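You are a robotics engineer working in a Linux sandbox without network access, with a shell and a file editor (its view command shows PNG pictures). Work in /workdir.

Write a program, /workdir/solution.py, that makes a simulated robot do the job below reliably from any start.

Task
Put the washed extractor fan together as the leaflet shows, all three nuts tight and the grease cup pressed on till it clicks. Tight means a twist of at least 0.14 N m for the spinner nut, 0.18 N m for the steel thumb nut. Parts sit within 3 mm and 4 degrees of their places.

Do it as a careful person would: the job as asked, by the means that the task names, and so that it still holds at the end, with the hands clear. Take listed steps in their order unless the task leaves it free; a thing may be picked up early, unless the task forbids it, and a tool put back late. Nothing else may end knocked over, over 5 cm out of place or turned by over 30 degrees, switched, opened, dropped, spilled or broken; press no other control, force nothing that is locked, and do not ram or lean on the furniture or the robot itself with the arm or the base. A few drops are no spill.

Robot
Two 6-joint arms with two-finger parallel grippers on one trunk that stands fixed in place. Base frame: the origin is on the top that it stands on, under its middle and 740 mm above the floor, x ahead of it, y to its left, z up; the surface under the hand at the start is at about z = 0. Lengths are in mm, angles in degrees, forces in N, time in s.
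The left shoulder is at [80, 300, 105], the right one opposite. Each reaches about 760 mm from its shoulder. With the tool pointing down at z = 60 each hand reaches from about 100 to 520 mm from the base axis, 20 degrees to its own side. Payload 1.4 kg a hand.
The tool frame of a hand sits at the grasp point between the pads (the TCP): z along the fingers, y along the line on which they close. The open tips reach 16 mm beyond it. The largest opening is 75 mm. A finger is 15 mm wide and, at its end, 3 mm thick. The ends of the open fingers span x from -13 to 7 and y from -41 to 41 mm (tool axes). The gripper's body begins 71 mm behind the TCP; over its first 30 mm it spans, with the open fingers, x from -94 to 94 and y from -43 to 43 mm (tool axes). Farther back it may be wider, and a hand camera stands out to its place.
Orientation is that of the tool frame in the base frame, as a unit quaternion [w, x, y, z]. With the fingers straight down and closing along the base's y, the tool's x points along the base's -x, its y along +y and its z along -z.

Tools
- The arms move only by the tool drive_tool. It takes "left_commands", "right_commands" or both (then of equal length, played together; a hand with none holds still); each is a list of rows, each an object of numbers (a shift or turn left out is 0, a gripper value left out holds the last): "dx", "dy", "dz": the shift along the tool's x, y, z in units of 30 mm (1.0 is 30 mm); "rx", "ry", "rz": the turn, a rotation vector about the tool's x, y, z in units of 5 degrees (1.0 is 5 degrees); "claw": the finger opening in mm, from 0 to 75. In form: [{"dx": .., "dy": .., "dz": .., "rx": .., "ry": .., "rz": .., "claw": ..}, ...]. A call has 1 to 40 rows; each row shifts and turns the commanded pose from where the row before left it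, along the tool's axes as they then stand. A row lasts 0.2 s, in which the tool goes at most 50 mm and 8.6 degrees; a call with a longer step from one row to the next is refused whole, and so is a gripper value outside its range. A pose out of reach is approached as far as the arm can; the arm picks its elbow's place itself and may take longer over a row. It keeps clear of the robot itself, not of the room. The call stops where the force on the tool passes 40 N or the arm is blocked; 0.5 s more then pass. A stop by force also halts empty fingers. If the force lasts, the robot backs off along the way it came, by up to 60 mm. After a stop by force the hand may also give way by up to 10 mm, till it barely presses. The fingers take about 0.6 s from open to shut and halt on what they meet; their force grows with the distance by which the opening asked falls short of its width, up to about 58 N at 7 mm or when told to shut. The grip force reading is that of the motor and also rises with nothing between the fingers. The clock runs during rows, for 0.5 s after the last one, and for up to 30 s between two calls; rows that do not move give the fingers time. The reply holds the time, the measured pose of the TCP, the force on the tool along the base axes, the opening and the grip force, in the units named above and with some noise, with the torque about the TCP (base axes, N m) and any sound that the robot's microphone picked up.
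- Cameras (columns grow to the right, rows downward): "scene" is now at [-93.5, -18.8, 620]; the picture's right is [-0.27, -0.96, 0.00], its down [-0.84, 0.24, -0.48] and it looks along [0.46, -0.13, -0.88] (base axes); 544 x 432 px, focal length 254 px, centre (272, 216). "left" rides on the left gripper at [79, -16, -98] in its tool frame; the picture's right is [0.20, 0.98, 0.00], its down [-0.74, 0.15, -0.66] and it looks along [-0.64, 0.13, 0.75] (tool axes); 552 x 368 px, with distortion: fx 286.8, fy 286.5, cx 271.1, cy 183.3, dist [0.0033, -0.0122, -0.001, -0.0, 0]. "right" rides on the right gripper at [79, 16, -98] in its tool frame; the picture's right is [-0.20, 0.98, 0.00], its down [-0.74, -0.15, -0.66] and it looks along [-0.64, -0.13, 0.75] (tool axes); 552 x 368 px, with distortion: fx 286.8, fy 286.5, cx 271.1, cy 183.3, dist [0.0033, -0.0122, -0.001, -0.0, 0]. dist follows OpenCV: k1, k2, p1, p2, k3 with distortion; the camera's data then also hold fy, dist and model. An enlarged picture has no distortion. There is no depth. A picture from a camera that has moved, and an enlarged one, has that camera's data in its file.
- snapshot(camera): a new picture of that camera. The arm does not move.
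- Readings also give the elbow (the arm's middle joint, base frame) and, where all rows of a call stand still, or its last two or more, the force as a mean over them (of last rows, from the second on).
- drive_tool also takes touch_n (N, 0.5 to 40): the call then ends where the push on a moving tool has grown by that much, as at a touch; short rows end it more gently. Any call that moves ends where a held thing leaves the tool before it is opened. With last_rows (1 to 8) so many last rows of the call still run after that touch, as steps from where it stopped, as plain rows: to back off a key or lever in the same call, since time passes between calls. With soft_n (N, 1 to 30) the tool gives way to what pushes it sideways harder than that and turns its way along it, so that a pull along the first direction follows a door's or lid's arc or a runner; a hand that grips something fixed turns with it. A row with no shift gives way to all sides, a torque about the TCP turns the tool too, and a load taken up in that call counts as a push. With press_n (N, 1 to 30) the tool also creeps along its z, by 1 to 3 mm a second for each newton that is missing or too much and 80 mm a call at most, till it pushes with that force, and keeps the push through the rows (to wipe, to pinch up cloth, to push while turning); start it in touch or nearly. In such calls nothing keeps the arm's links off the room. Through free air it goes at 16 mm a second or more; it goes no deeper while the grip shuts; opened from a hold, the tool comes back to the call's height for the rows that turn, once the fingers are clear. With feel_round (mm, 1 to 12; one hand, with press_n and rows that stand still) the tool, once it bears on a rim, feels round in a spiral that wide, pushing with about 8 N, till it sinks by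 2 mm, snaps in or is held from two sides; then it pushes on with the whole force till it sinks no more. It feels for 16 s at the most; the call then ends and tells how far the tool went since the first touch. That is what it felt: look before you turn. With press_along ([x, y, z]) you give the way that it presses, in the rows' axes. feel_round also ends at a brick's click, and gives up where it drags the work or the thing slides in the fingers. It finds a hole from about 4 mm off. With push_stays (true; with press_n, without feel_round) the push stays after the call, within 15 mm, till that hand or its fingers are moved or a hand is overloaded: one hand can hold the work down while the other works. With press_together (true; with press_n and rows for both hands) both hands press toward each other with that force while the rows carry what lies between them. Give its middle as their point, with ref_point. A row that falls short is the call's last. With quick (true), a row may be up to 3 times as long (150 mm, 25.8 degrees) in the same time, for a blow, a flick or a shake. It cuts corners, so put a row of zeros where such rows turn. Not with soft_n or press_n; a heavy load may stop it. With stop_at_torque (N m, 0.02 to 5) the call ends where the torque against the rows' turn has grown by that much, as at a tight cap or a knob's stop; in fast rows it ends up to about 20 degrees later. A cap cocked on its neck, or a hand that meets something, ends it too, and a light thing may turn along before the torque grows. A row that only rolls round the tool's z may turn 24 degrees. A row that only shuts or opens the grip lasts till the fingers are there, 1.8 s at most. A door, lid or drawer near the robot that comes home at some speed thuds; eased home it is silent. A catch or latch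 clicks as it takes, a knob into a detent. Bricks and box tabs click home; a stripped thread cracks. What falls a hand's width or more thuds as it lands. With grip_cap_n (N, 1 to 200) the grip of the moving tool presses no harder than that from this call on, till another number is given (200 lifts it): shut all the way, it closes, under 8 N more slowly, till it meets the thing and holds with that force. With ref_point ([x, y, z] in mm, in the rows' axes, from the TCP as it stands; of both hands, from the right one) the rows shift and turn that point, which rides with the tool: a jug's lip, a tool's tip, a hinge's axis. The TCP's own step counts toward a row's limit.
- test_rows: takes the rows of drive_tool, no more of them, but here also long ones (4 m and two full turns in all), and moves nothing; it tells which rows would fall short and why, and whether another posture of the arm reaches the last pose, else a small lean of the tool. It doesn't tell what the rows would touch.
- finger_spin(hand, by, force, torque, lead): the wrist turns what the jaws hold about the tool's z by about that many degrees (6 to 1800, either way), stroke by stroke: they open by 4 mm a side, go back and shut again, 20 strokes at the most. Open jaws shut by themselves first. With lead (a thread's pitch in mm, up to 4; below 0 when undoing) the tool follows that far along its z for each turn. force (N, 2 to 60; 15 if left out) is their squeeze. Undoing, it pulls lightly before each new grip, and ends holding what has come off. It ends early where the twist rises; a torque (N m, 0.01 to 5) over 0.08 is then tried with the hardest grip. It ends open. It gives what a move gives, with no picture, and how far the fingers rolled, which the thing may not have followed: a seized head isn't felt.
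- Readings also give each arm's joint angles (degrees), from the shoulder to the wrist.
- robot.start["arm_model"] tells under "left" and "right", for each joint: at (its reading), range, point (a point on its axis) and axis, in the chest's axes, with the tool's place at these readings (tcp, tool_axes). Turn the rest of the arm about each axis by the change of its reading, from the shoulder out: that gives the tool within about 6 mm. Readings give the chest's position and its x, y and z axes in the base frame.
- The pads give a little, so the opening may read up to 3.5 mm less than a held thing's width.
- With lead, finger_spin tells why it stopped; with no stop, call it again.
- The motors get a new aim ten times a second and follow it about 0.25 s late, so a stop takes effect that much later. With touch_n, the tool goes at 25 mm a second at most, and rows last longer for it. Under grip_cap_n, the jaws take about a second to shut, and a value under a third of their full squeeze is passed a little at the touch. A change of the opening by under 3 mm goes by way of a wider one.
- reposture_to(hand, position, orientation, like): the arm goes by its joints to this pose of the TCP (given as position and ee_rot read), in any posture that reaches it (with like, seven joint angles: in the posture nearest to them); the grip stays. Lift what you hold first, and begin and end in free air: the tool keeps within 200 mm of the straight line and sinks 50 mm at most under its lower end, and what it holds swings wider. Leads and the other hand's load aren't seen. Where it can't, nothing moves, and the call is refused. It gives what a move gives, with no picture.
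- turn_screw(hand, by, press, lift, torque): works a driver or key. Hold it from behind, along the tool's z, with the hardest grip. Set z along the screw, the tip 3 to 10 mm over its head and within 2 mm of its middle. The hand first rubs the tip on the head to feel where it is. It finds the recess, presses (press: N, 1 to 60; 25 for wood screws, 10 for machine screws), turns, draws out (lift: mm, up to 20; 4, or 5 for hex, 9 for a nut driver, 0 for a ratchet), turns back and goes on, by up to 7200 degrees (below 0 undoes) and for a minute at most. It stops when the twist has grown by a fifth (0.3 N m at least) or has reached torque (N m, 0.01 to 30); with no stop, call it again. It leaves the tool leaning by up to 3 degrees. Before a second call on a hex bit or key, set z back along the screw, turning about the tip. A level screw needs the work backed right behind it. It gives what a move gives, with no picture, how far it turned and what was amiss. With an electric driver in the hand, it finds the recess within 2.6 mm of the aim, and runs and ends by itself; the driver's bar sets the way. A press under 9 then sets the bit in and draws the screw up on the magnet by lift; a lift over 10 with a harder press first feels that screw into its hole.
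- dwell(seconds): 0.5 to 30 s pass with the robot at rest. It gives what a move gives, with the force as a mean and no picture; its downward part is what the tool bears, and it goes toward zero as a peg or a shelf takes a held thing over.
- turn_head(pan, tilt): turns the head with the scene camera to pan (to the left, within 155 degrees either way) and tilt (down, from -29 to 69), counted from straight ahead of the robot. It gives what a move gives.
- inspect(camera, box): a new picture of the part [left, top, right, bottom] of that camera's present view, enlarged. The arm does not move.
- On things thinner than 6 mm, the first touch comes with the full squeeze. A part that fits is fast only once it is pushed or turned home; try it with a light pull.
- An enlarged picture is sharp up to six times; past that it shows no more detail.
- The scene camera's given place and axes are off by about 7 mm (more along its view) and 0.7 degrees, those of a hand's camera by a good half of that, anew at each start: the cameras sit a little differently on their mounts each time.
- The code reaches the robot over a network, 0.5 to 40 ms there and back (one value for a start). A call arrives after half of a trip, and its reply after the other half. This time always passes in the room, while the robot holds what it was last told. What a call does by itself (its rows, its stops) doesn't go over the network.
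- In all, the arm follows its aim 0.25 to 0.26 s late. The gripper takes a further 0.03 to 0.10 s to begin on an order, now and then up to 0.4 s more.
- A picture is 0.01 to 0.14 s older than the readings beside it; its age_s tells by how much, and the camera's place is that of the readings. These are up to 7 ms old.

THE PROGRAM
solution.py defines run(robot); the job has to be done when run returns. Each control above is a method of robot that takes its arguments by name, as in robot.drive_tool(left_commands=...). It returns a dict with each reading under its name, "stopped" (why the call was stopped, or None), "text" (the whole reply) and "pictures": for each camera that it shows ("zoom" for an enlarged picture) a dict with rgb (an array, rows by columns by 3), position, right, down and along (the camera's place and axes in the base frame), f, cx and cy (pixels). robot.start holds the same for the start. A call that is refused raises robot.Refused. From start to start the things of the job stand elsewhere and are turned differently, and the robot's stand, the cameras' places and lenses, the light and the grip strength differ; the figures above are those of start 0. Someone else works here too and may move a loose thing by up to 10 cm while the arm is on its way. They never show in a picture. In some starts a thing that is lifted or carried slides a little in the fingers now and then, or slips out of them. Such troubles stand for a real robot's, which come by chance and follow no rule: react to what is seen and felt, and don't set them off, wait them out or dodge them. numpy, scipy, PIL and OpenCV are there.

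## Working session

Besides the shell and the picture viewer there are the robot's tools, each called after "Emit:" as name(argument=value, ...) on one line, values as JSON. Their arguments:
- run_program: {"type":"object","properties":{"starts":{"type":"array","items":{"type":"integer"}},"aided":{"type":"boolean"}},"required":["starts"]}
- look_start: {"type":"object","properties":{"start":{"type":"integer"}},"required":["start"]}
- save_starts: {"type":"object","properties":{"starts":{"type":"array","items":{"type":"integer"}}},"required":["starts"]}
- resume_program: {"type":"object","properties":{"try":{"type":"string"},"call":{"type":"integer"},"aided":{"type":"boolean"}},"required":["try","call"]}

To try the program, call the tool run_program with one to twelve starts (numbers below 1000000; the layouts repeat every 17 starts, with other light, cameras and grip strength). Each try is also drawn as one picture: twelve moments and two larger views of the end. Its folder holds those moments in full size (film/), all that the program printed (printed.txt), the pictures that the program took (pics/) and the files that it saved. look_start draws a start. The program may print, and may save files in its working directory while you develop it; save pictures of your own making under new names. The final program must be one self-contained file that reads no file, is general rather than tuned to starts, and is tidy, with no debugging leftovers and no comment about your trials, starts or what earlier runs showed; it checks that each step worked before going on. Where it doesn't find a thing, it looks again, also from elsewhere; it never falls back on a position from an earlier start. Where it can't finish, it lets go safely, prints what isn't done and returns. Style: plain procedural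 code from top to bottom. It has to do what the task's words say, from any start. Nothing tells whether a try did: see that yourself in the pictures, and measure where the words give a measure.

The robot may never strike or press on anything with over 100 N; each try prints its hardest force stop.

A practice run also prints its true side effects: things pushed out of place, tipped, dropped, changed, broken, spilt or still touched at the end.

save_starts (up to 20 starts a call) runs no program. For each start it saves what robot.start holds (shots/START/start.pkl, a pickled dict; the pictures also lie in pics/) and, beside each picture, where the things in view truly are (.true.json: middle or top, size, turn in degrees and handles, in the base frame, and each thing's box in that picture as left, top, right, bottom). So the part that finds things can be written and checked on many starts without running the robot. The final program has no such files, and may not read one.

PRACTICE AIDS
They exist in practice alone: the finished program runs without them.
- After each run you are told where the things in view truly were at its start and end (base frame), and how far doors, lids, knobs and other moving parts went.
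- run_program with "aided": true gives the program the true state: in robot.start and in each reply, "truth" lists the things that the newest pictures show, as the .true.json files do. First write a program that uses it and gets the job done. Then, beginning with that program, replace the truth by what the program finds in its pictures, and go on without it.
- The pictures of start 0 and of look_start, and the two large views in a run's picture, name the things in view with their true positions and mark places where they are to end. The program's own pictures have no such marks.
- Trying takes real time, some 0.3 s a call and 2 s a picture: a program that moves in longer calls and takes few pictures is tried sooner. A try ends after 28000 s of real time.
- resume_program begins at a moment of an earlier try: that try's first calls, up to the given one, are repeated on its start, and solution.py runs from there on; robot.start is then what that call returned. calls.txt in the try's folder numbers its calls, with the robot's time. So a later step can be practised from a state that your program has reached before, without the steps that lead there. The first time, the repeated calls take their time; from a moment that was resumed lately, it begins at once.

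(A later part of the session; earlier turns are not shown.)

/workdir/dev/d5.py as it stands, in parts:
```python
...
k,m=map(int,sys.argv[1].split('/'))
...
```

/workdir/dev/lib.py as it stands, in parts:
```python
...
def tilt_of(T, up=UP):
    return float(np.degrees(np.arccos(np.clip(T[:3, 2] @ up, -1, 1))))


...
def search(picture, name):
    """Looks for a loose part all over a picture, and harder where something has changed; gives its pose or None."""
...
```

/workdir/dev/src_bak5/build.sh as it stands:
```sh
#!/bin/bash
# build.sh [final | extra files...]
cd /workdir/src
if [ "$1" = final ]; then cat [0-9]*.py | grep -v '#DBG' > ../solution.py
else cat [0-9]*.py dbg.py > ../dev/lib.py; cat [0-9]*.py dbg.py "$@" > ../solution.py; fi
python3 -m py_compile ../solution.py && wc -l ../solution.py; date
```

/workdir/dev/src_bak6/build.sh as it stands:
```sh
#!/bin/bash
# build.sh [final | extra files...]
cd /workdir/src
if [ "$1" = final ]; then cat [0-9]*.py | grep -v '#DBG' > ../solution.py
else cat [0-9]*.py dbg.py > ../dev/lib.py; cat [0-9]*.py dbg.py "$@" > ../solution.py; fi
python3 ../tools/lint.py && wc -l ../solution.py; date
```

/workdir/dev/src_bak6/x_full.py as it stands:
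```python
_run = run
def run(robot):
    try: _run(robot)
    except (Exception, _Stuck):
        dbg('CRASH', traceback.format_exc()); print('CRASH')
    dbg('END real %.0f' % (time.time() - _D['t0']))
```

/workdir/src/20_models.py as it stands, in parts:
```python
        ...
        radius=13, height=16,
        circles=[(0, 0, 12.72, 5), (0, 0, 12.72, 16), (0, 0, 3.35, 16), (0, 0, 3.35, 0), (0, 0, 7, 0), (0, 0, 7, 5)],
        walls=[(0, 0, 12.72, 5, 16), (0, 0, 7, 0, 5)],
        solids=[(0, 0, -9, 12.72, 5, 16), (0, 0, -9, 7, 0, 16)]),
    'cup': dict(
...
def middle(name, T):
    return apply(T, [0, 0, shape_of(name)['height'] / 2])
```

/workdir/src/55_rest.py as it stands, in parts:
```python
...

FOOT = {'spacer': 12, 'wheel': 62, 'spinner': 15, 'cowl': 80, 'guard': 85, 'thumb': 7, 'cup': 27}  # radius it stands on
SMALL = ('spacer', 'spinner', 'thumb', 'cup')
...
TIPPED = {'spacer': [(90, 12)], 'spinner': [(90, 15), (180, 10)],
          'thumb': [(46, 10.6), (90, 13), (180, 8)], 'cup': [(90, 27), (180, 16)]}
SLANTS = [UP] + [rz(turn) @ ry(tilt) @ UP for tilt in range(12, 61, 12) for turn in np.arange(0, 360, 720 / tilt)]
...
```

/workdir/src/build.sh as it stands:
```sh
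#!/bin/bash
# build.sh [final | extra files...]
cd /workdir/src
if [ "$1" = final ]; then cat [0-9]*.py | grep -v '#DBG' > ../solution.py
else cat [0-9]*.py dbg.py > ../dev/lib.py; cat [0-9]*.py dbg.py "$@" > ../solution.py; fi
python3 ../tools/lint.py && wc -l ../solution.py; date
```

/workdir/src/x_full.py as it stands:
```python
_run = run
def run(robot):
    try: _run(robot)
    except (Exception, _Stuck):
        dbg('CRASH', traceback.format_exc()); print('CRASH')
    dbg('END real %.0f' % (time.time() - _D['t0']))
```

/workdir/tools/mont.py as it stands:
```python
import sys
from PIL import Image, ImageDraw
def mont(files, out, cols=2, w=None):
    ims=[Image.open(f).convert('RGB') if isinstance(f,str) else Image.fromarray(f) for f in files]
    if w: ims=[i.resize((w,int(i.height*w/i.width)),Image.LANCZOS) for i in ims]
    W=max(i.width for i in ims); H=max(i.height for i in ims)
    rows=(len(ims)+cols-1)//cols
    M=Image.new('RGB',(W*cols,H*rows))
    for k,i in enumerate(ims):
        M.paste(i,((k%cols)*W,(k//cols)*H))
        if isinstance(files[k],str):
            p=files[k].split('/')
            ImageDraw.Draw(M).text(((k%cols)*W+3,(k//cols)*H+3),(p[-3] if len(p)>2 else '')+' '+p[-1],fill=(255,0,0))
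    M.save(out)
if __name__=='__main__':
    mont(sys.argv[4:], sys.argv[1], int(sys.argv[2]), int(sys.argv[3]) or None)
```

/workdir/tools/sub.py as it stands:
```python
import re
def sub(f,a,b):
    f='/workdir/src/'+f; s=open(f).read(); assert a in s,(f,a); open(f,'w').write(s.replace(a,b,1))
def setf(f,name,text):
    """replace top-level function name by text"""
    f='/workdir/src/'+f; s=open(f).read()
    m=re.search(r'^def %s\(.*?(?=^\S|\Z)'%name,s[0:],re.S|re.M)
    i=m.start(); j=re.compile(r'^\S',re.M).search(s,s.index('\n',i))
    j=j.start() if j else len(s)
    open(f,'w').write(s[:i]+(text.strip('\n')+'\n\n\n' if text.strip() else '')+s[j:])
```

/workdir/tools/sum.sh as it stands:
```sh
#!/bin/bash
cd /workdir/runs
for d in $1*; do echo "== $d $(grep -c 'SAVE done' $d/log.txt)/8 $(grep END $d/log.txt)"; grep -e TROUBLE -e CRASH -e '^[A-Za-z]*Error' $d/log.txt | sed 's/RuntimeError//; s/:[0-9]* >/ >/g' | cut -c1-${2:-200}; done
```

Emit:
run_program(starts=[131,132,133,134,135,136,137,138,139,140])

```text
start 131: the program ran to its end; ended at 1141 s after 911 calls; force stops 0; side effects: none; picture: runs/033_start131/film.png
truly, at the start (base frame, mm): fan motor plate middle [274.0, 200.0, 68.0], turned 20.0 degrees; shaft spacer middle [188.0, -96.0, 13.0], turned 2.0 degrees; fan wheel middle [174.0, 483.0, 24.0], turned -135.0 degrees; fan cowl middle [415.0, 525.0, 53.0], turned 97.0 degrees; wire guard middle [410.0, -196.0, 18.0], turned -7.0 degrees; spinner nut middle [179.0, -163.0, 18.0], turned -114.0 degrees; steel thumb nut middle [261.0, -224.0, 16.0], turned 102.0 degrees; steel thumb nut middle [288.0, -59.0, 16.0], turned -47.0 degrees; grease cup middle [408.0, 375.0, 24.0], turned 3.0 degrees; blue prep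 board middle [325.0, 201.0, 4.0], turned -89.0 degrees; fan leaflet middle [619.0, 168.0, 133.0], turned -91.0 degrees; orange t-shirt middle [284.0, -642.0, 10.0], its own corners (two of the hem, then the upper outer ends) [[492.0, -809.0, 2.0], [489.0, -501.0, 14.0], [261.0, -527.0, 12.0], [259.0, -774.0, 4.0]], the middle of its top edge [83.0, -627.0, 13.0], 63% lying open
truly, at the end (base frame, mm): fan motor plate middle [273.0, 200.0, 68.0], turned 20.0 degrees; fan wheel middle [270.0, 203.0, 70.0], turned 154.0 degrees; fan cowl middle [274.0, 200.0, 65.0], turned 48.0 degrees; wire guard middle [274.0, 200.0, 120.0], turned -160.0 degrees; spinner nut middle [273.0, 200.0, 97.0], turned -47.0 degrees; steel thumb nut middle [366.0, 234.0, 123.0], turned 124.0 degrees; steel thumb nut middle [180.0, 166.0, 123.0], turned -69.0 degrees; grease cup middle [274.0, 200.0, 131.0], turned -5.0 degrees
Fitted: spacer.
Mishap: the wheel is not where it was.
Fitted: wheel.
Fitted: spinner.
Fitted: cowl.
Fitted: guard.
Fitted: thumb 1.
Fitted: thumb 2.
Fitted: cup.
The fan is put together.

start 132: the program ran to its end; ended at 1139 s after 920 calls; force stops 0; side effects: none; picture: runs/033_start132/film.png
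truly, at the start (base frame, mm): fan motor plate middle [344.0, -179.0, 68.0], turned -90.0 degrees; shaft spacer middle [175.0, -329.0, 10.0], turned 173.0 degrees; fan wheel middle [273.0, 39.0, 24.0], turned -90.0 degrees; fan cowl middle [440.0, 261.0, 51.0], turned -103.0 degrees; wire guard middle [402.0, -479.0, 18.0], turned -90.0 degrees; spinner nut middle [182.0, -602.0, 18.0], turned -73.0 degrees; steel thumb nut middle [126.0, -453.0, 8.0], turned -7.0 degrees; grease cup middle [194.0, -71.0, 24.0], turned -79.0 degrees; blue prep board middle [344.0, -179.0, 4.0], turned -90.0 degrees; fan leaflet middle [629.0, -132.0, 133.0], turned -90.0 degrees
truly, at the end (base frame, mm): fan motor plate middle [344.0, -179.0, 68.0], turned -90.0 degrees; fan wheel middle [341.0, -182.0, 70.0], turned -124.0 degrees; fan cowl middle [345.0, -178.0, 65.0], turned 167.0 degrees; wire guard middle [344.0, -179.0, 120.0], turned -91.0 degrees; spinner nut middle [344.0, -179.0, 97.0], turned -18.0 degrees; steel thumb nut middle [344.0, -80.0, 123.0], turned 91.0 degrees; steel thumb nut middle [343.0, -278.0, 123.0], turned -90.0 degrees; grease cup middle [344.0, -179.0, 131.0], turned -139.0 degrees
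Fitted: spacer.
Fitted: wheel.
Fitted: spinner.
Fitted: cowl.
Fitted: guard.
Fitted: thumb 1.
Fitted: thumb 2.
Fitted: cup.
The fan is put together.

start 133: the program ran to its end; ended at 1102 s after 920 calls; force stops 0; side effects: none; picture: runs/033_start133/film.png
truly, at the start (base frame, mm): fan motor plate middle [300.0, -198.0, 68.0], turned 159.0 degrees; shaft spacer middle [120.0, -532.0, 5.0], turned -36.0 degrees; fan wheel middle [188.0, 68.0, 24.0], turned 63.0 degrees; fan cowl middle [488.0, 188.0, 52.0], turned -110.0 degrees; wire guard middle [400.0, -593.0, 18.0], turned -97.0 degrees; spinner nut middle [261.0, -518.0, 18.0], turned 4.0 degrees; steel thumb nut middle [494.0, -426.0, 16.0], turned 57.0 degrees; steel thumb nut middle [142.0, -451.0, 8.0], turned 17.0 degrees; grease cup middle [481.0, 38.0, 24.0], turned 92.0 degrees; blue prep board middle [338.0, -188.0, 4.0], turned -90.0 degrees
truly, at the end (base frame, mm): fan motor plate middle [300.0, -198.0, 68.0], turned 159.0 degrees; fan wheel middle [304.0, -197.0, 70.0], turned 10.0 degrees; fan cowl middle [301.0, -198.0, 65.0], turned 151.0 degrees; wire guard middle [299.0, -197.0, 120.0], turned -21.0 degrees; spinner nut middle [300.0, -198.0, 97.0], turned 27.0 degrees; steel thumb nut middle [207.0, -163.0, 123.0], turned 24.0 degrees; steel thumb nut middle [392.0, -233.0, 123.0], turned 92.0 degrees; grease cup middle [299.0, -197.0, 131.0], turned 41.0 degrees
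Fitted: spacer.
Fitted: wheel.
Fitted: spinner.
Mishap: stopped in row 7 (left hand): the held thing left the tool; the commanded pose is now the measured one.
Fitted: cowl.
Fitted: guard.
Fitted: thumb 1.
Fitted: thumb 2.
Fitted: cup.
The fan is put together.

start 134: the program ran to its end; ended at 1241 s after 1014 calls; force stops 0; side effects: none; picture: runs/033_start134/film.png
truly, at the start (base frame, mm): fan motor plate middle [338.0, 112.0, 68.0], turned -90.0 degrees; shaft spacer middle [143.0, 98.0, 5.0], turned -7.0 degrees; fan wheel middle [280.0, 327.0, 24.0], turned -90.0 degrees; fan cowl middle [499.0, 488.0, 52.0], turned -94.0 degrees; wire guard middle [382.0, -271.0, 18.0], turned -72.0 degrees; spinner nut middle [414.0, -61.0, 18.0], turned 13.0 degrees; steel thumb nut middle [169.0, -229.0, 11.0], turned 155.0 degrees; steel thumb nut middle [161.0, 42.0, 11.0], turned 90.0 degrees; grease cup middle [451.0, 320.0, 24.0], turned 174.0 degrees; blue prep board middle [338.0, 112.0, 4.0], turned -90.0 degrees; fan leaflet middle [614.0, 102.0, 133.0], turned -90.0 degrees
truly, at the end (base frame, mm): fan motor plate middle [338.0, 112.0, 68.0], turned -90.0 degrees; fan wheel middle [334.0, 110.0, 70.0], turned -134.0 degrees; fan cowl middle [338.0, 111.0, 65.0], turned -154.0 degrees; wire guard middle [338.0, 111.0, 120.0], turned -90.0 degrees; spinner nut middle [338.0, 112.0, 97.0], turned 2.0 degrees; steel thumb nut middle [338.0, 211.0, 123.0], turned 161.0 degrees; steel thumb nut middle [338.0, 13.0, 123.0], turned -172.0 degrees; grease cup middle [338.0, 111.0, 131.0], turned 154.0 degrees
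Mishap: the spacer is not where it was.
Fitted: spacer.
Fitted: wheel.
Fitted: spinner.
Fitted: cowl.
Fitted: guard.
Fitted: thumb 1.
Fitted: thumb 2.
Fitted: cup.
The fan is put together.

start 135: the program ran to its end; ended at 1091 s after 921 calls; force stops 0; side effects: none; picture: runs/033_start135/film.png
truly, at the start (base frame, mm): fan motor plate middle [359.0, 126.0, 68.0], turned -73.0 degrees; shaft spacer middle [182.0, 258.0, 13.0], turned -76.0 degrees; fan wheel middle [205.0, 440.0, 24.0], turned 143.0 degrees; fan cowl middle [450.0, 499.0, 53.0], turned 28.0 degrees; wire guard middle [396.0, -157.0, 18.0], turned -90.0 degrees; spinner nut middle [227.0, -158.0, 18.0], turned -166.0 degrees; steel thumb nut middle [177.0, 84.0, 16.0], turned -135.0 degrees; steel thumb nut middle [269.0, -267.0, 16.0], turned -118.0 degrees; grease cup middle [386.0, 309.0, 24.0], turned -88.0 degrees; blue prep board middle [335.0, 143.0, 4.0], turned -90.0 degrees; fan leaflet middle [622.0, 98.0, 133.0], turned -89.0 degrees
truly, at the end (base frame, mm): fan motor plate middle [359.0, 126.0, 68.0], turned -73.0 degrees; fan wheel middle [363.0, 129.0, 70.0], turned 51.0 degrees; fan cowl middle [361.0, 126.0, 65.0], turned -34.0 degrees; wire guard middle [361.0, 126.0, 120.0], turned -73.0 degrees; spinner nut middle [359.0, 126.0, 97.0], turned -114.0 degrees; steel thumb nut middle [389.0, 32.0, 123.0], turned -148.0 degrees; steel thumb nut middle [330.0, 221.0, 123.0], turned -22.0 degrees; grease cup middle [361.0, 126.0, 131.0], turned -91.0 degrees
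Fitted: spacer.
Fitted: wheel.
Fitted: spinner.
Fitted: cowl.
Fitted: guard.
Fitted: thumb 1.
Fitted: thumb 2.
Fitted: cup.
The fan is put together.

start 136: the program ran to its end; ended at 1098 s after 897 calls; force stops 0; side effects: none; picture: runs/033_start136/film.png
truly, at the start (base frame, mm): fan motor plate middle [253.0, -139.0, 68.0], turned 16.0 degrees; shaft spacer middle [96.0, -488.0, 5.0], turned 136.0 degrees; fan wheel middle [180.0, 127.0, 24.0], turned 88.0 degrees; fan cowl middle [434.0, 204.0, 53.0], turned -112.0 degrees; wire guard middle [348.0, -438.0, 18.0], turned -90.0 degrees; spinner nut middle [176.0, -495.0, 18.0], turned 157.0 degrees; steel thumb nut middle [10.0, -494.0, 8.0], turned 10.0 degrees; steel thumb nut middle [230.0, -523.0, 16.0], turned 17.0 degrees; grease cup middle [250.0, 250.0, 24.0], turned -53.0 degrees; fan leaflet middle [573.0, -193.0, 133.0], turned -88.0 degrees; blue prep board middle [288.0, -138.0, 4.0], turned -90.0 degrees
truly, at the end (base frame, mm): fan motor plate middle [253.0, -139.0, 68.0], turned 16.0 degrees; fan wheel middle [256.0, -136.0, 70.0], turned 47.0 degrees; fan cowl middle [254.0, -140.0, 65.0], turned -168.0 degrees; wire guard middle [253.0, -138.0, 120.0], turned 15.0 degrees; spinner nut middle [253.0, -139.0, 97.0], turned -147.0 degrees; steel thumb nut middle [158.0, -165.0, 123.0], turned 91.0 degrees; steel thumb nut middle [348.0, -112.0, 123.0], turned 25.0 degrees; grease cup middle [253.0, -138.0, 131.0], turned -128.0 degrees
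Fitted: spacer.
Fitted: wheel.
Fitted: spinner.
Fitted: cowl.
Fitted: guard.
Fitted: thumb 1.
Fitted: thumb 2.
Fitted: cup.
The fan is put together.

start 137: the program ran to its end; ended at 1106 s after 865 calls; force stops 0; side effects: none; picture: runs/033_start137/film.png
truly, at the start (base frame, mm): fan motor plate middle [236.0, 86.0, 68.0], turned 125.0 degrees; shaft spacer middle [489.0, -44.0, 13.0], turned 13.0 degrees; fan wheel middle [295.0, 505.0, 24.0], turned 171.0 degrees; fan cowl middle [478.0, 481.0, 53.0], turned 1.0 degrees; wire guard middle [389.0, -281.0, 18.0], turned -2.0 degrees; spinner nut middle [430.0, 7.0, 18.0], turned 13.0 degrees; steel thumb nut middle [120.0, -179.0, 8.0], turned 39.0 degrees; steel thumb nut middle [248.0, -319.0, 16.0], turned -80.0 degrees; grease cup middle [427.0, 274.0, 24.0], turned 91.0 degrees; blue prep board middle [338.0, 112.0, 4.0], turned -90.0 degrees; fan leaflet middle [627.0, 129.0, 133.0], turned -92.0 degrees
truly, at the end (base frame, mm): fan motor plate middle [236.0, 86.0, 68.0], turned 125.0 degrees; fan wheel middle [238.0, 91.0, 70.0], turned 80.0 degrees; fan cowl middle [236.0, 86.0, 65.0], turned -63.0 degrees; wire guard middle [236.0, 85.0, 120.0], turned 125.0 degrees; steel thumb nut middle [179.0, 167.0, 123.0], turned 119.0 degrees; steel thumb nut middle [294.0, 6.0, 123.0], turned -41.0 degrees; grease cup middle [236.0, 85.0, 131.0], turned 97.0 degrees
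Mishap: the spacer is not where it was.
Fitted: spacer.
Fitted: wheel.
Fitted: spinner.
Fitted: cowl.
Fitted: guard.
Fitted: thumb 1.
Fitted: thumb 2.
Fitted: cup.
The fan is put together.

start 138: the program ran to its end; ended at 1160 s after 948 calls; force stops 0; side effects: none; picture: runs/033_start138/film.png
truly, at the start (base frame, mm): fan motor plate middle [404.0, 163.0, 68.0], turned -85.0 degrees; shaft spacer middle [122.0, 81.0, 5.0], turned 44.0 degrees; fan wheel middle [184.0, 443.0, 24.0], turned -108.0 degrees; fan cowl middle [429.0, 615.0, 53.0], turned 16.0 degrees; wire guard middle [441.0, -166.0, 18.0], turned -122.0 degrees; spinner nut middle [198.0, 138.0, 18.0], turned 155.0 degrees; steel thumb nut middle [211.0, -217.0, 16.0], turned 11.0 degrees; steel thumb nut middle [209.0, -63.0, 16.0], turned 135.0 degrees; grease cup middle [442.0, 366.0, 24.0], turned 165.0 degrees; blue prep board middle [338.0, 212.0, 4.0], turned -90.0 degrees; orange t-shirt middle [284.0, -642.0, 10.0], its own corners (two of the hem, then the upper outer ends) [[492.0, -809.0, 2.0], [489.0, -501.0, 14.0], [261.0, -527.0, 12.0], [259.0, -774.0, 4.0]], the middle of its top edge [83.0, -627.0, 13.0], 63% lying open
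truly, at the end (base frame, mm): fan motor plate middle [404.0, 163.0, 68.0], turned -85.0 degrees; fan wheel middle [401.0, 167.0, 70.0], turned 141.0 degrees; fan cowl middle [405.0, 163.0, 65.0], turned -48.0 degrees; wire guard middle [404.0, 163.0, 120.0], turned -85.0 degrees; spinner nut middle [404.0, 163.0, 97.0], turned -174.0 degrees; steel thumb nut middle [412.0, 64.0, 123.0], turned -6.0 degrees; steel thumb nut middle [396.0, 262.0, 123.0], turned 163.0 degrees; grease cup middle [404.0, 163.0, 131.0], turned 150.0 degrees
Fitted: spacer.
Fitted: wheel.
Fitted: spinner.
Fitted: cowl.
Fitted: guard.
Mishap: the thumb 1 is not where it was.
Fitted: thumb 1.
Fitted: thumb 2.
Fitted: cup.
The fan is put together.

start 139: the program ran to its end; ended at 1145 s after 905 calls; force stops 0; side effects: none; picture: runs/033_start139/film.png
truly, at the start (base frame, mm): fan motor plate middle [225.0, 101.0, 66.0], turned 167.0 degrees; shaft spacer middle [390.0, 174.0, 13.0], turned -90.0 degrees; fan wheel middle [226.0, 335.0, 24.0], turned 81.0 degrees; fan cowl middle [325.0, 524.0, 53.0], turned -167.0 degrees; wire guard middle [445.0, -262.0, 18.0], turned -59.0 degrees; spinner nut middle [200.0, -133.0, 18.0], turned 29.0 degrees; steel thumb nut middle [416.0, 60.0, 16.0], turned 43.0 degrees; steel thumb nut middle [124.0, -160.0, 8.0], turned 88.0 degrees; grease cup middle [496.0, 370.0, 24.0], turned -80.0 degrees; blue prep board middle [338.0, 112.0, 4.0], turned -90.0 degrees; fan leaflet middle [623.0, 112.0, 133.0], turned -90.0 degrees
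truly, at the end (base frame, mm): fan motor plate middle [223.0, 102.0, 66.0], turned 167.0 degrees; shaft spacer middle [223.0, 101.0, 47.0], turned -43.0 degrees; fan wheel middle [226.0, 99.0, 68.0], turned -26.0 degrees; fan cowl middle [224.0, 101.0, 62.0], turned 108.0 degrees; wire guard middle [221.0, 102.0, 118.0], turned -13.0 degrees; steel thumb nut middle [125.0, 124.0, 117.0], turned -60.0 degrees; steel thumb nut middle [318.0, 79.0, 124.0], turned 149.0 degrees; grease cup middle [221.0, 102.0, 129.0], turned -92.0 degrees
Fitted: spacer.
Fitted: wheel.
Fitted: spinner.
Mishap: stopped in row 10 (left hand): the held thing left the tool; the commanded pose is now the measured one.
Fitted: cowl.
Fitted: guard.
Fitted: thumb 1.
Fitted: thumb 2.
Fitted: cup.
The fan is put together.

start 140: the program ran to its end; ended at 1071 s after 873 calls; force stops 0; side effects: none; picture: runs/033_start140/film.png
truly, at the start (base frame, mm): fan motor plate middle [348.0, 58.0, 68.0], turned -90.0 degrees; shaft spacer middle [141.0, 12.0, 5.0], turned -167.0 degrees; fan wheel middle [226.0, 293.0, 24.0], turned 69.0 degrees; fan cowl middle [474.0, 492.0, 50.0], turned 143.0 degrees; wire guard middle [489.0, -267.0, 18.0], turned 172.0 degrees; spinner nut middle [158.0, -200.0, 10.0], turned 18.0 degrees; steel thumb nut middle [193.0, -33.0, 16.0], turned 163.0 degrees; steel thumb nut middle [219.0, -103.0, 16.0], turned -13.0 degrees; grease cup middle [457.0, 232.0, 24.0], turned -95.0 degrees; blue prep board middle [348.0, 58.0, 4.0], turned -90.0 degrees; fan leaflet middle [627.0, 59.0, 133.0], turned -90.0 degrees
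truly, at the end (base frame, mm): fan motor plate middle [348.0, 58.0, 68.0], turned -90.0 degrees; fan wheel middle [352.0, 56.0, 70.0], turned -20.0 degrees; fan cowl middle [349.0, 58.0, 65.0], turned 83.0 degrees; wire guard middle [348.0, 57.0, 120.0], turned -90.0 degrees; spinner nut middle [348.0, 58.0, 97.0], turned 138.0 degrees; steel thumb nut middle [348.0, -41.0, 123.0], turned 74.0 degrees; steel thumb nut middle [349.0, 157.0, 123.0], turned 7.0 degrees; grease cup middle [348.0, 57.0, 131.0], turned -95.0 degrees
Fitted: spacer.
Fitted: wheel.
Fitted: spinner.
Fitted: cowl.
Fitted: guard.
Fitted: thumb 1.
Fitted: thumb 2.
Fitted: cup.
The fan is put together.
```

```bash
cd /workdir && cp solution.py dev/final_033.py; ls runs/033_start131/film; python3 -c "
from PIL import Image; print(Image.open('runs/033_start131/film.png').size)"
```

```text
00_0s.png
01_46s.png
02_86s.png
03_131s.png
04_191s.png
05_270s.png
06_380s.png
07_530s.png
08_742s.png
09_869s.png
10_1020s.png
11_1141s.png
(1280, 1000)
```

View /workdir/runs/033_start139/film.png

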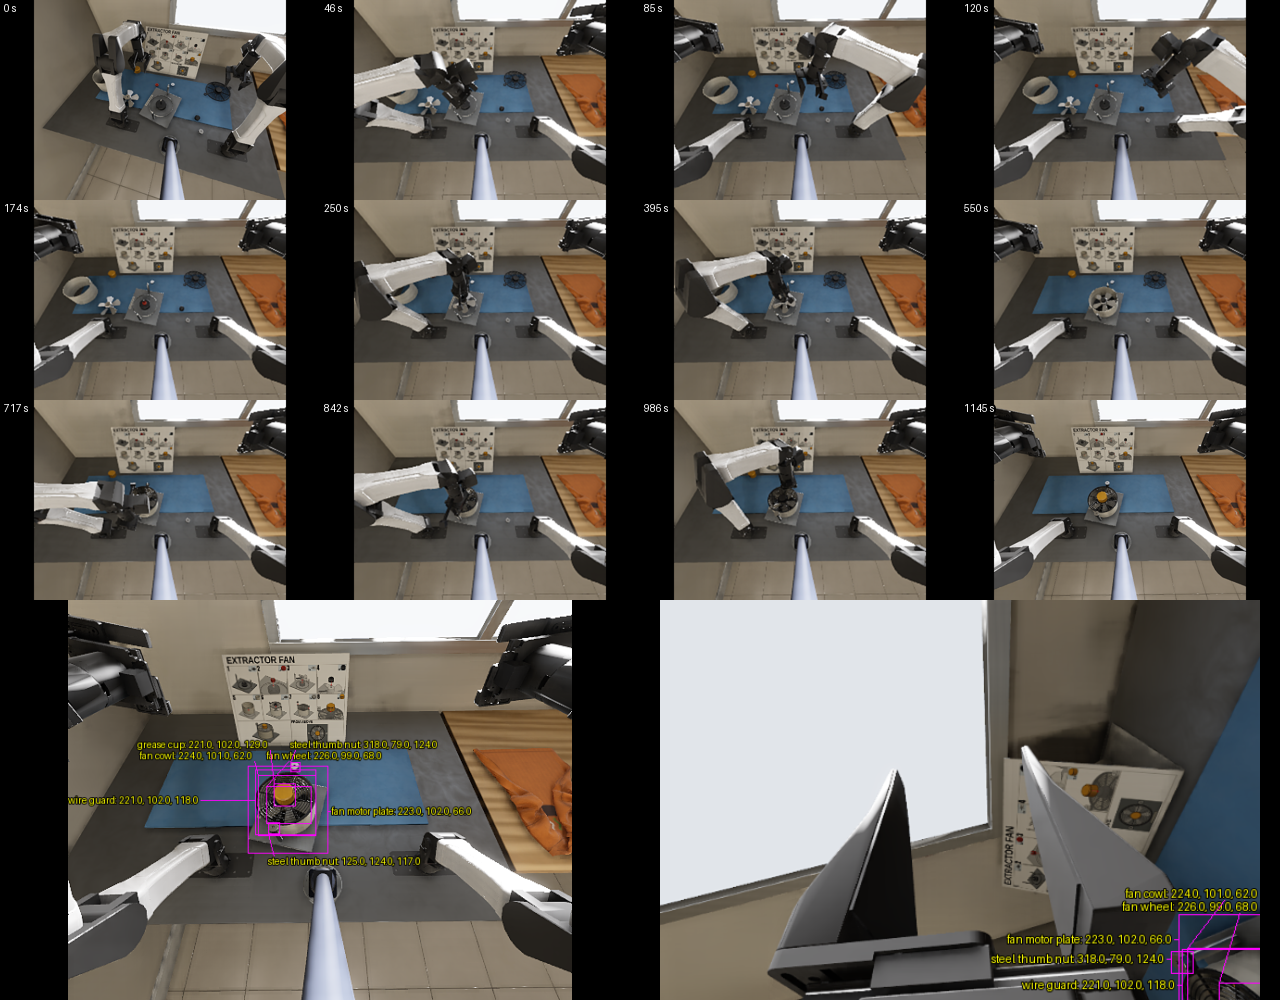

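```bash
cd /workdir && cat dev/drops.py dev/d5.py; for s in 93 107 117 105; do tools/sum.sh 031_start$s 110 | tail -7 | head -5; done
```

```text
# offline cases: (run, state number, name, first call of the panorama before, after, truth)
from devtools import *
import os
def panos(run):
    L=[l.split() for l in open('../runs/%s/calls.txt'%run) if l[0].isdigit()]; out=[]; k=0
    for w in L:
        k=k+1 if w[3]=='inspect' else 0
        if k==12: out.append(int(w[0])-11)
    return out
def cases(pre):
    for d in sorted(glob.glob('../runs/%s'%pre)):
        run=d.split('/')[-1]; L=open(d+'/log.txt').read().split('\n'); P=panos(run)
        for i,l in enumerate(L):
            if 'TROUBLE R' in l and ('injected' in l or 'left the' in l):
                n=int(l[1:].split()[0]); sv=next(int(m[1:].split()[0]) for m in L[i:] if 'SAVE trouble' in m)
                name=re.search(r'hold (\w+( \d)?) ',next(m for m in L[i::-1] if '] hold ' in m)).group(1)
                f=next((m for m in L[i:] if ' found %s'%name in m or ' locate %s'%name in m),None)
                if f is None: continue
                t=[[float(x) for x in re.findall(r'-?[\d.]+',g)] for g in re.findall(r'\(\([-\d. ]+\) [-\d.]+ [-\d.]+\)',f)]
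                yield run,sv,name,max(p for p in P if p<n),min(p for p in P if p>n),t
def parked():
    for h in SIDE: S['q'][h]=PARKED[h].copy(); S['parked'][h]=True; S['held'][h]=None
def pano(run,first):
    calls=[int(l.split()[0]) for l in open('../runs/%s/calls.txt'%run) if 'inspect' in l]
    files=sorted(glob.glob('../runs/%s/pics/*_zoom.png'%run),key=lambda f:int(re.findall(r'(\d+)_zoom',f)[0]))
    it=iter(files[calls.index(first):])
    def act(name,**a):
        f=next(it); j=json.load(open(f[:-3]+'json'))
        return {'pictures':{'zoom':dict(j,rgb=cv2.imread(f)[...,::-1].copy())}}
    lib.act=act; lib._D['pano']=1
    return panorama()
def crop(p,point,r,size=200):
    u,v=project(p,np.array(point,float)); k=r*p['f']/apply(inv(p['pose']),point)[2]
    M=np.array([[size/2/k,0,size/2-u*size/2/k],[0,size/2/k,size/2-v*size/2/k]])
    return lambda im: cv2.warpAffine(im,M,(size,size),flags=cv2.INTER_LINEAR)
from drops import *
import time
C=[c for a in sys.argv[2].split(',') for c in cases(a)]
if len(sys.argv)>3: C=[c for c in C if re.search(sys.argv[3],c[0]+c[2])]
k,m=map(int,sys.argv[1].split('/'))
os.makedirs('/tmp/d5',exist_ok=True)
for run,sv,name,a,b,t in C[k::m]:
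    state(run,sv); parked(); S['at'].pop(name,None); S['earlier']=(0,thumbnail(pano(run,a))); p=pano(run,b); p['changes']=[]
    rec=[]; lib.dbg=lambda *a: rec.append(a)
    t0=time.time(); T=search(p,name)
    others=[v[:3,3] for n,v in S['at'].items() if kind(n)==kind(name)]
    tr=max(t,key=lambda u:min([norm(u[:2]-o[:2]) for o in others],default=0)) if t else [300,0,0,0,-1]
    print(run[4:],name,'%.0fs'%(time.time()-t0),'true',[int(x) for x in tr],'None' if T is None else 'off %s tilt %d'%((middle(name,T)-tr[:3]).round().astype(int),tilt_of(T)),
      ' '.join('%s%d/%d/%d'%(r[0][2]=='n' and 'N' or '',100*r[3][0],100*r[3][1],100*r[3][2]) for r in rec if r[3][2]>0.15 or r[0][2]=='n'),flush=True)
    im=p['rgb'] if T is None else dbg_image([(p,shape_of(name),seen_at(p,T))]+scenery(p,[name]),None)
    cv2.imwrite('/tmp/d5/%s_%s_%d.png'%(run[4:],name.replace(' ',''),sv),crop(p,tr[:3],shape_of(name)['radius']*1.3+25,300)(im)[...,::-1])
[561 642s] TROUBLE backing off stopped in row 1 (left hand): the held thing left the tool; the commanded pose 
[651 743s] TROUBLE ('injected drop') fit > put_on > offer > hover > travel > follow > drive > demand:27
[855 1444s] TROUBLE ('the guard is not found') fit > fetch > locate > demand:27
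[1066 2170s] TROUBLE ('the guard is not found') fit > fetch > locate > demand:27
[1277 2982s] TROUBLE ('the guard is not found') fit > fetch > locate > demand:27
[206 194s] TROUBLE ('the spacer is not held as it should be') fit > put_on > offer > check_hold > demand:27
[301 298s] TROUBLE ('injected drop') fit > put_on > offer > hover > travel > follow > drive > demand:27
[495 752s] TROUBLE ('the wheel is not found') fit > fetch > locate > demand:27
[668 1067s] TROUBLE ('the wheel is not found') fit > fetch > locate > demand:27
[841 1372s] TROUBLE ('the wheel is not found') fit > fetch > locate > demand:27
[169 158s] TROUBLE ('injected drop') fit > put_on > offer > hover > travel > follow > drive > demand:27
[249 221s] TROUBLE ('the wheel is not where it was') fit > fetch > pick > sight:1502
[283 269s] TROUBLE ('injected drop') fit > put_on > offer > hover > travel > follow > drive > demand:27
[489 734s] TROUBLE ('the wheel is not found') fit > fetch > locate > demand:27
[690 1130s] TROUBLE ('the wheel is not found') fit > fetch > locate > demand:27
[350 320s] TROUBLE ('injected drop') fit > put_on > offer > hover > travel > follow > drive > demand:27
[375 350s] TROUBLE ('the spinner is not where it was') fit > fetch > move_nearer > pick > sight:1502
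[399 394s] TROUBLE ('the spinner is not where it was') fit > fetch > move_nearer > pick > sight:1502
[600 816s] TROUBLE ('the spinner is not found') fit > fetch > locate > demand:27
[624 850s] TROUBLE ('the spinner is not where it was') fit > fetch > move_nearer > pick > sight:1502
```

```bash
cd /workdir/dev && ../src/build.sh x_full.py >/dev/null; rm -rf /tmp/d5; export OMP_NUM_THREADS=1 OPENBLAS_NUM_THREADS=1; (python3 d5.py 0/2 '028*,030*,031*' > /tmp/a.txt & python3 d5.py 1/2 '028*,030*,031*' > /tmp/b.txt; wait); cat /tmp/a.txt /tmp/b.txt | sort > /tmp/d5.txt; wc -l /tmp/d5.txt; python3 - <<'EOF'
import re
for l in open('/tmp/d5.txt'):
    t=eval(re.search(r'true (\[.*?\])',l).group(1)); m=re.search(r'off \[(.*?)\] tilt (\d+)',l)
    if not m or max(abs(int(x)) for x in m.group(1).split())>24 or abs(int(m.group(2))-t[4])>14: print(l.strip()[:150])
EOF
```

```text
204 /tmp/d5.txt
start102 spacer 1s true [150, -487, 13, 23, 180] off [ 5 14  0] tilt 0 93/95/79
start107 wheel 14s true [286, 409, 68, 7, 64] None N31/100/-1 N41/69/11 N20/29/4
start117 wheel 17s true [374, 245, 67, -154, 47] None N43/90/10 N18/53/0 N7/65/-9
start89 thumb 1 12s true [326, -101, 19, -152, 46] None 77/100/21 77/100/21 N75/100/34 N64/80/20 N64/100/21
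start89 thumb 1 8s true [271, -67, 20, 160, 90] None N69/100/26 N43/100/5 N22/100/-27
start91 spacer 1s true [466, -234, 13, 164, 180] off [ 0 -2  0] tilt 0 97/100/88
start93 guard 57s true [353, -38, 75, 136, 33] None N74/99/31 N12/8/6 N37/100/9
start93 thumb 2 6s true [145, 86, 123, -14, 0] None N18/100/-26 N28/100/-10 N23/100/-12
start97 cup 19s true [420, 280, 24, 9, 0] None N28/96/-16 N78/20/19 N5/100/-58
start97 guard 68s true [362, 78, 67, -122, 38] None N39/10/12 N64/100/29 N5/59/-40
start99 thumb 2 13s true [365, -343, 19, 23, 46] None N22/100/-9 N58/48/26 N58/48/26
```

```bash
cd /tmp/d5 && ls | grep -e start107_wheel -e start117_wheel -e start89_thumb1 -e start93_guard -e start93_thumb2 -e start97_cup -e start97_guard -e start99_thumb2 -e start105_spinner | tr '\n' ' '; python3 /workdir/tools/mont.py /tmp/m.jpg 5 300 $(ls | grep -e start107_wheel -e start117_wheel -e start89_thumb1 -e start93_guard -e start93_thumb2 -e start97_cup -e start97_guard -e start99_thumb2 -e start105_spinner | sed 's#^#/tmp/d5/#')
```

```text
start105_spinner_352.png start107_wheel_303.png start117_wheel_285.png start89_thumb1_736.png start89_thumb1_758.png start93_guard_635.png start93_guard_653.png start93_thumb2_990.png start97_cup_1183.png start97_guard_689.png start99_thumb2_1029.png start99_thumb2_1062.png 
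```

View /tmp/m.jpg

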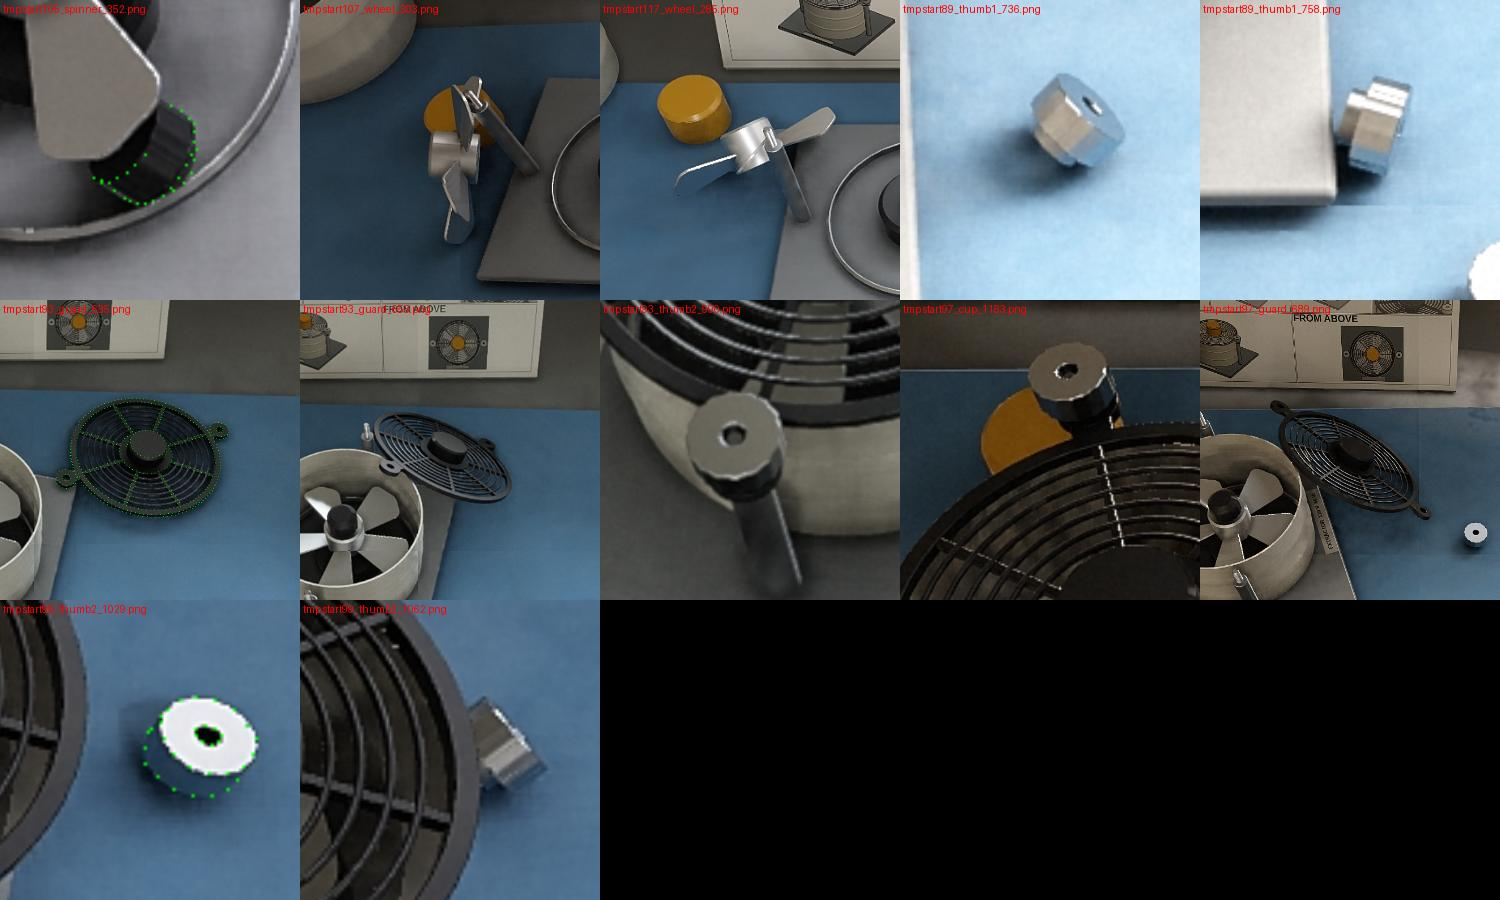

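```bash
cd /workdir/dev && PYTHONPATH=../tools python3 - <<'EOF'
from sub import *
sub('20_models.py',"(0, 0, 7, 0), (0, 0, 7, 5)]","(0, 0, 7.9, 0), (0, 0, 7.9, 5)]")
sub('20_models.py',"(0, 0, 7, 0, 5)]","(0, 0, 7.9, 0, 5)]")
sub('20_models.py',"(0, 0, -9, 7, 0, 16)]","(0, 0, -9, 7.9, 0, 16)]")
sub('55_rest.py',"'thumb': 7,","'thumb': 8,"); sub('55_rest.py',"(46, 10.6)","(46, 11.2)")
s=open('d5.py').read()
s=s.replace("    im=p['rgb'] if T is None","    if T is None and rec: T=max(rec,key=lambda r:r[3][2])[3][3]; print('   best',(middle(name,T)-tr[:3]).round(),tilt_of(T),[r[2].round() for r in rec if r[0][2]=='n'])\n    im=p['rgb'] if T is None")
open('d5.py','w').write(s)
EOF
../src/build.sh x_full.py >/dev/null; rm -rf /tmp/d5; export OMP_NUM_THREADS=1 OPENBLAS_NUM_THREADS=1; R='start107wheel|start117wheel|start89thumb 1|031_start93guard|start97guard|start99thumb 2'; (python3 d5.py 0/2 '028*,030*,031*' "$R" > /tmp/a.txt & python3 d5.py 1/2 '028*,030*,031*' "$R" > /tmp/b.txt; wait); cat /tmp/a.txt /tmp/b.txt | cut -c1-170;  python3 /workdir/tools/mont.py /tmp/m.jpg 5 300 /tmp/d5/*
```

```text
start89 thumb 1 14s true [271, -67, 20, 160, 90] None N56/100/9 N61/100/20 N21/100/-26
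   best [-5. -2. 14.] 95.71274655040921 [array([278., -72.,  12.]), array([262., -50.,  12.]), array([204., -12.,  12.])]
start99 thumb 2 2s true [339, -364, 16, 30, 0] off [ -1 -12   0] tilt 0 91/100/67
start107 wheel 12s true [286, 409, 68, 7, 64] None N31/100/-1 N41/69/11 N20/29/4
   best [-184.   20.   13.] 67.44947017432511 [array([346., 448.,  20.]), array([122., 446.,  20.]), array([750., 648.,  20.])]
start89 thumb 1 10s true [326, -101, 19, -152, 46] off [ 8 -7  0] tilt 47 79/100/28 N79/100/43 N79/100/43 N50/100/18
start97 guard 55s true [362, 78, 67, -122, 38] None N39/10/12 N64/100/29 N5/59/-40
   best [ 31.   3. -46.] 41.13096952242266 [array([270., 199.,  30.]), array([428.,  56.,  14.]), array([236., 380.,  14.])]
start99 thumb 2 9s true [365, -343, 19, 23, 46] None N20/100/-19 N58/48/26 N72/18/26
   best [-2. -6. -4.] 0.25746515926033964 [array([ 182., -196.,   12.]), array([ 376., -364.,   12.]), array([ 136., -332.,   12.])]
start117 wheel 9s true [374, 245, 67, -154, 47] None N43/90/10 N18/53/0 N7/65/-9
   best [ 49. -39. -36.] 47.01497577841459 [array([412., 260.,  20.]), array([676., 676.,  20.]), array([452., 414.,  20.])]
start93 guard 54s true [353, -38, 75, 136, 33] None N74/99/31 N12/8/6 N37/100/9
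   best [-0.  5. -1.] 37.276136839538154 [array([436., -52.,  14.]), array([293.,  39.,  31.]), array([ 256., -116.,   14.])]
```

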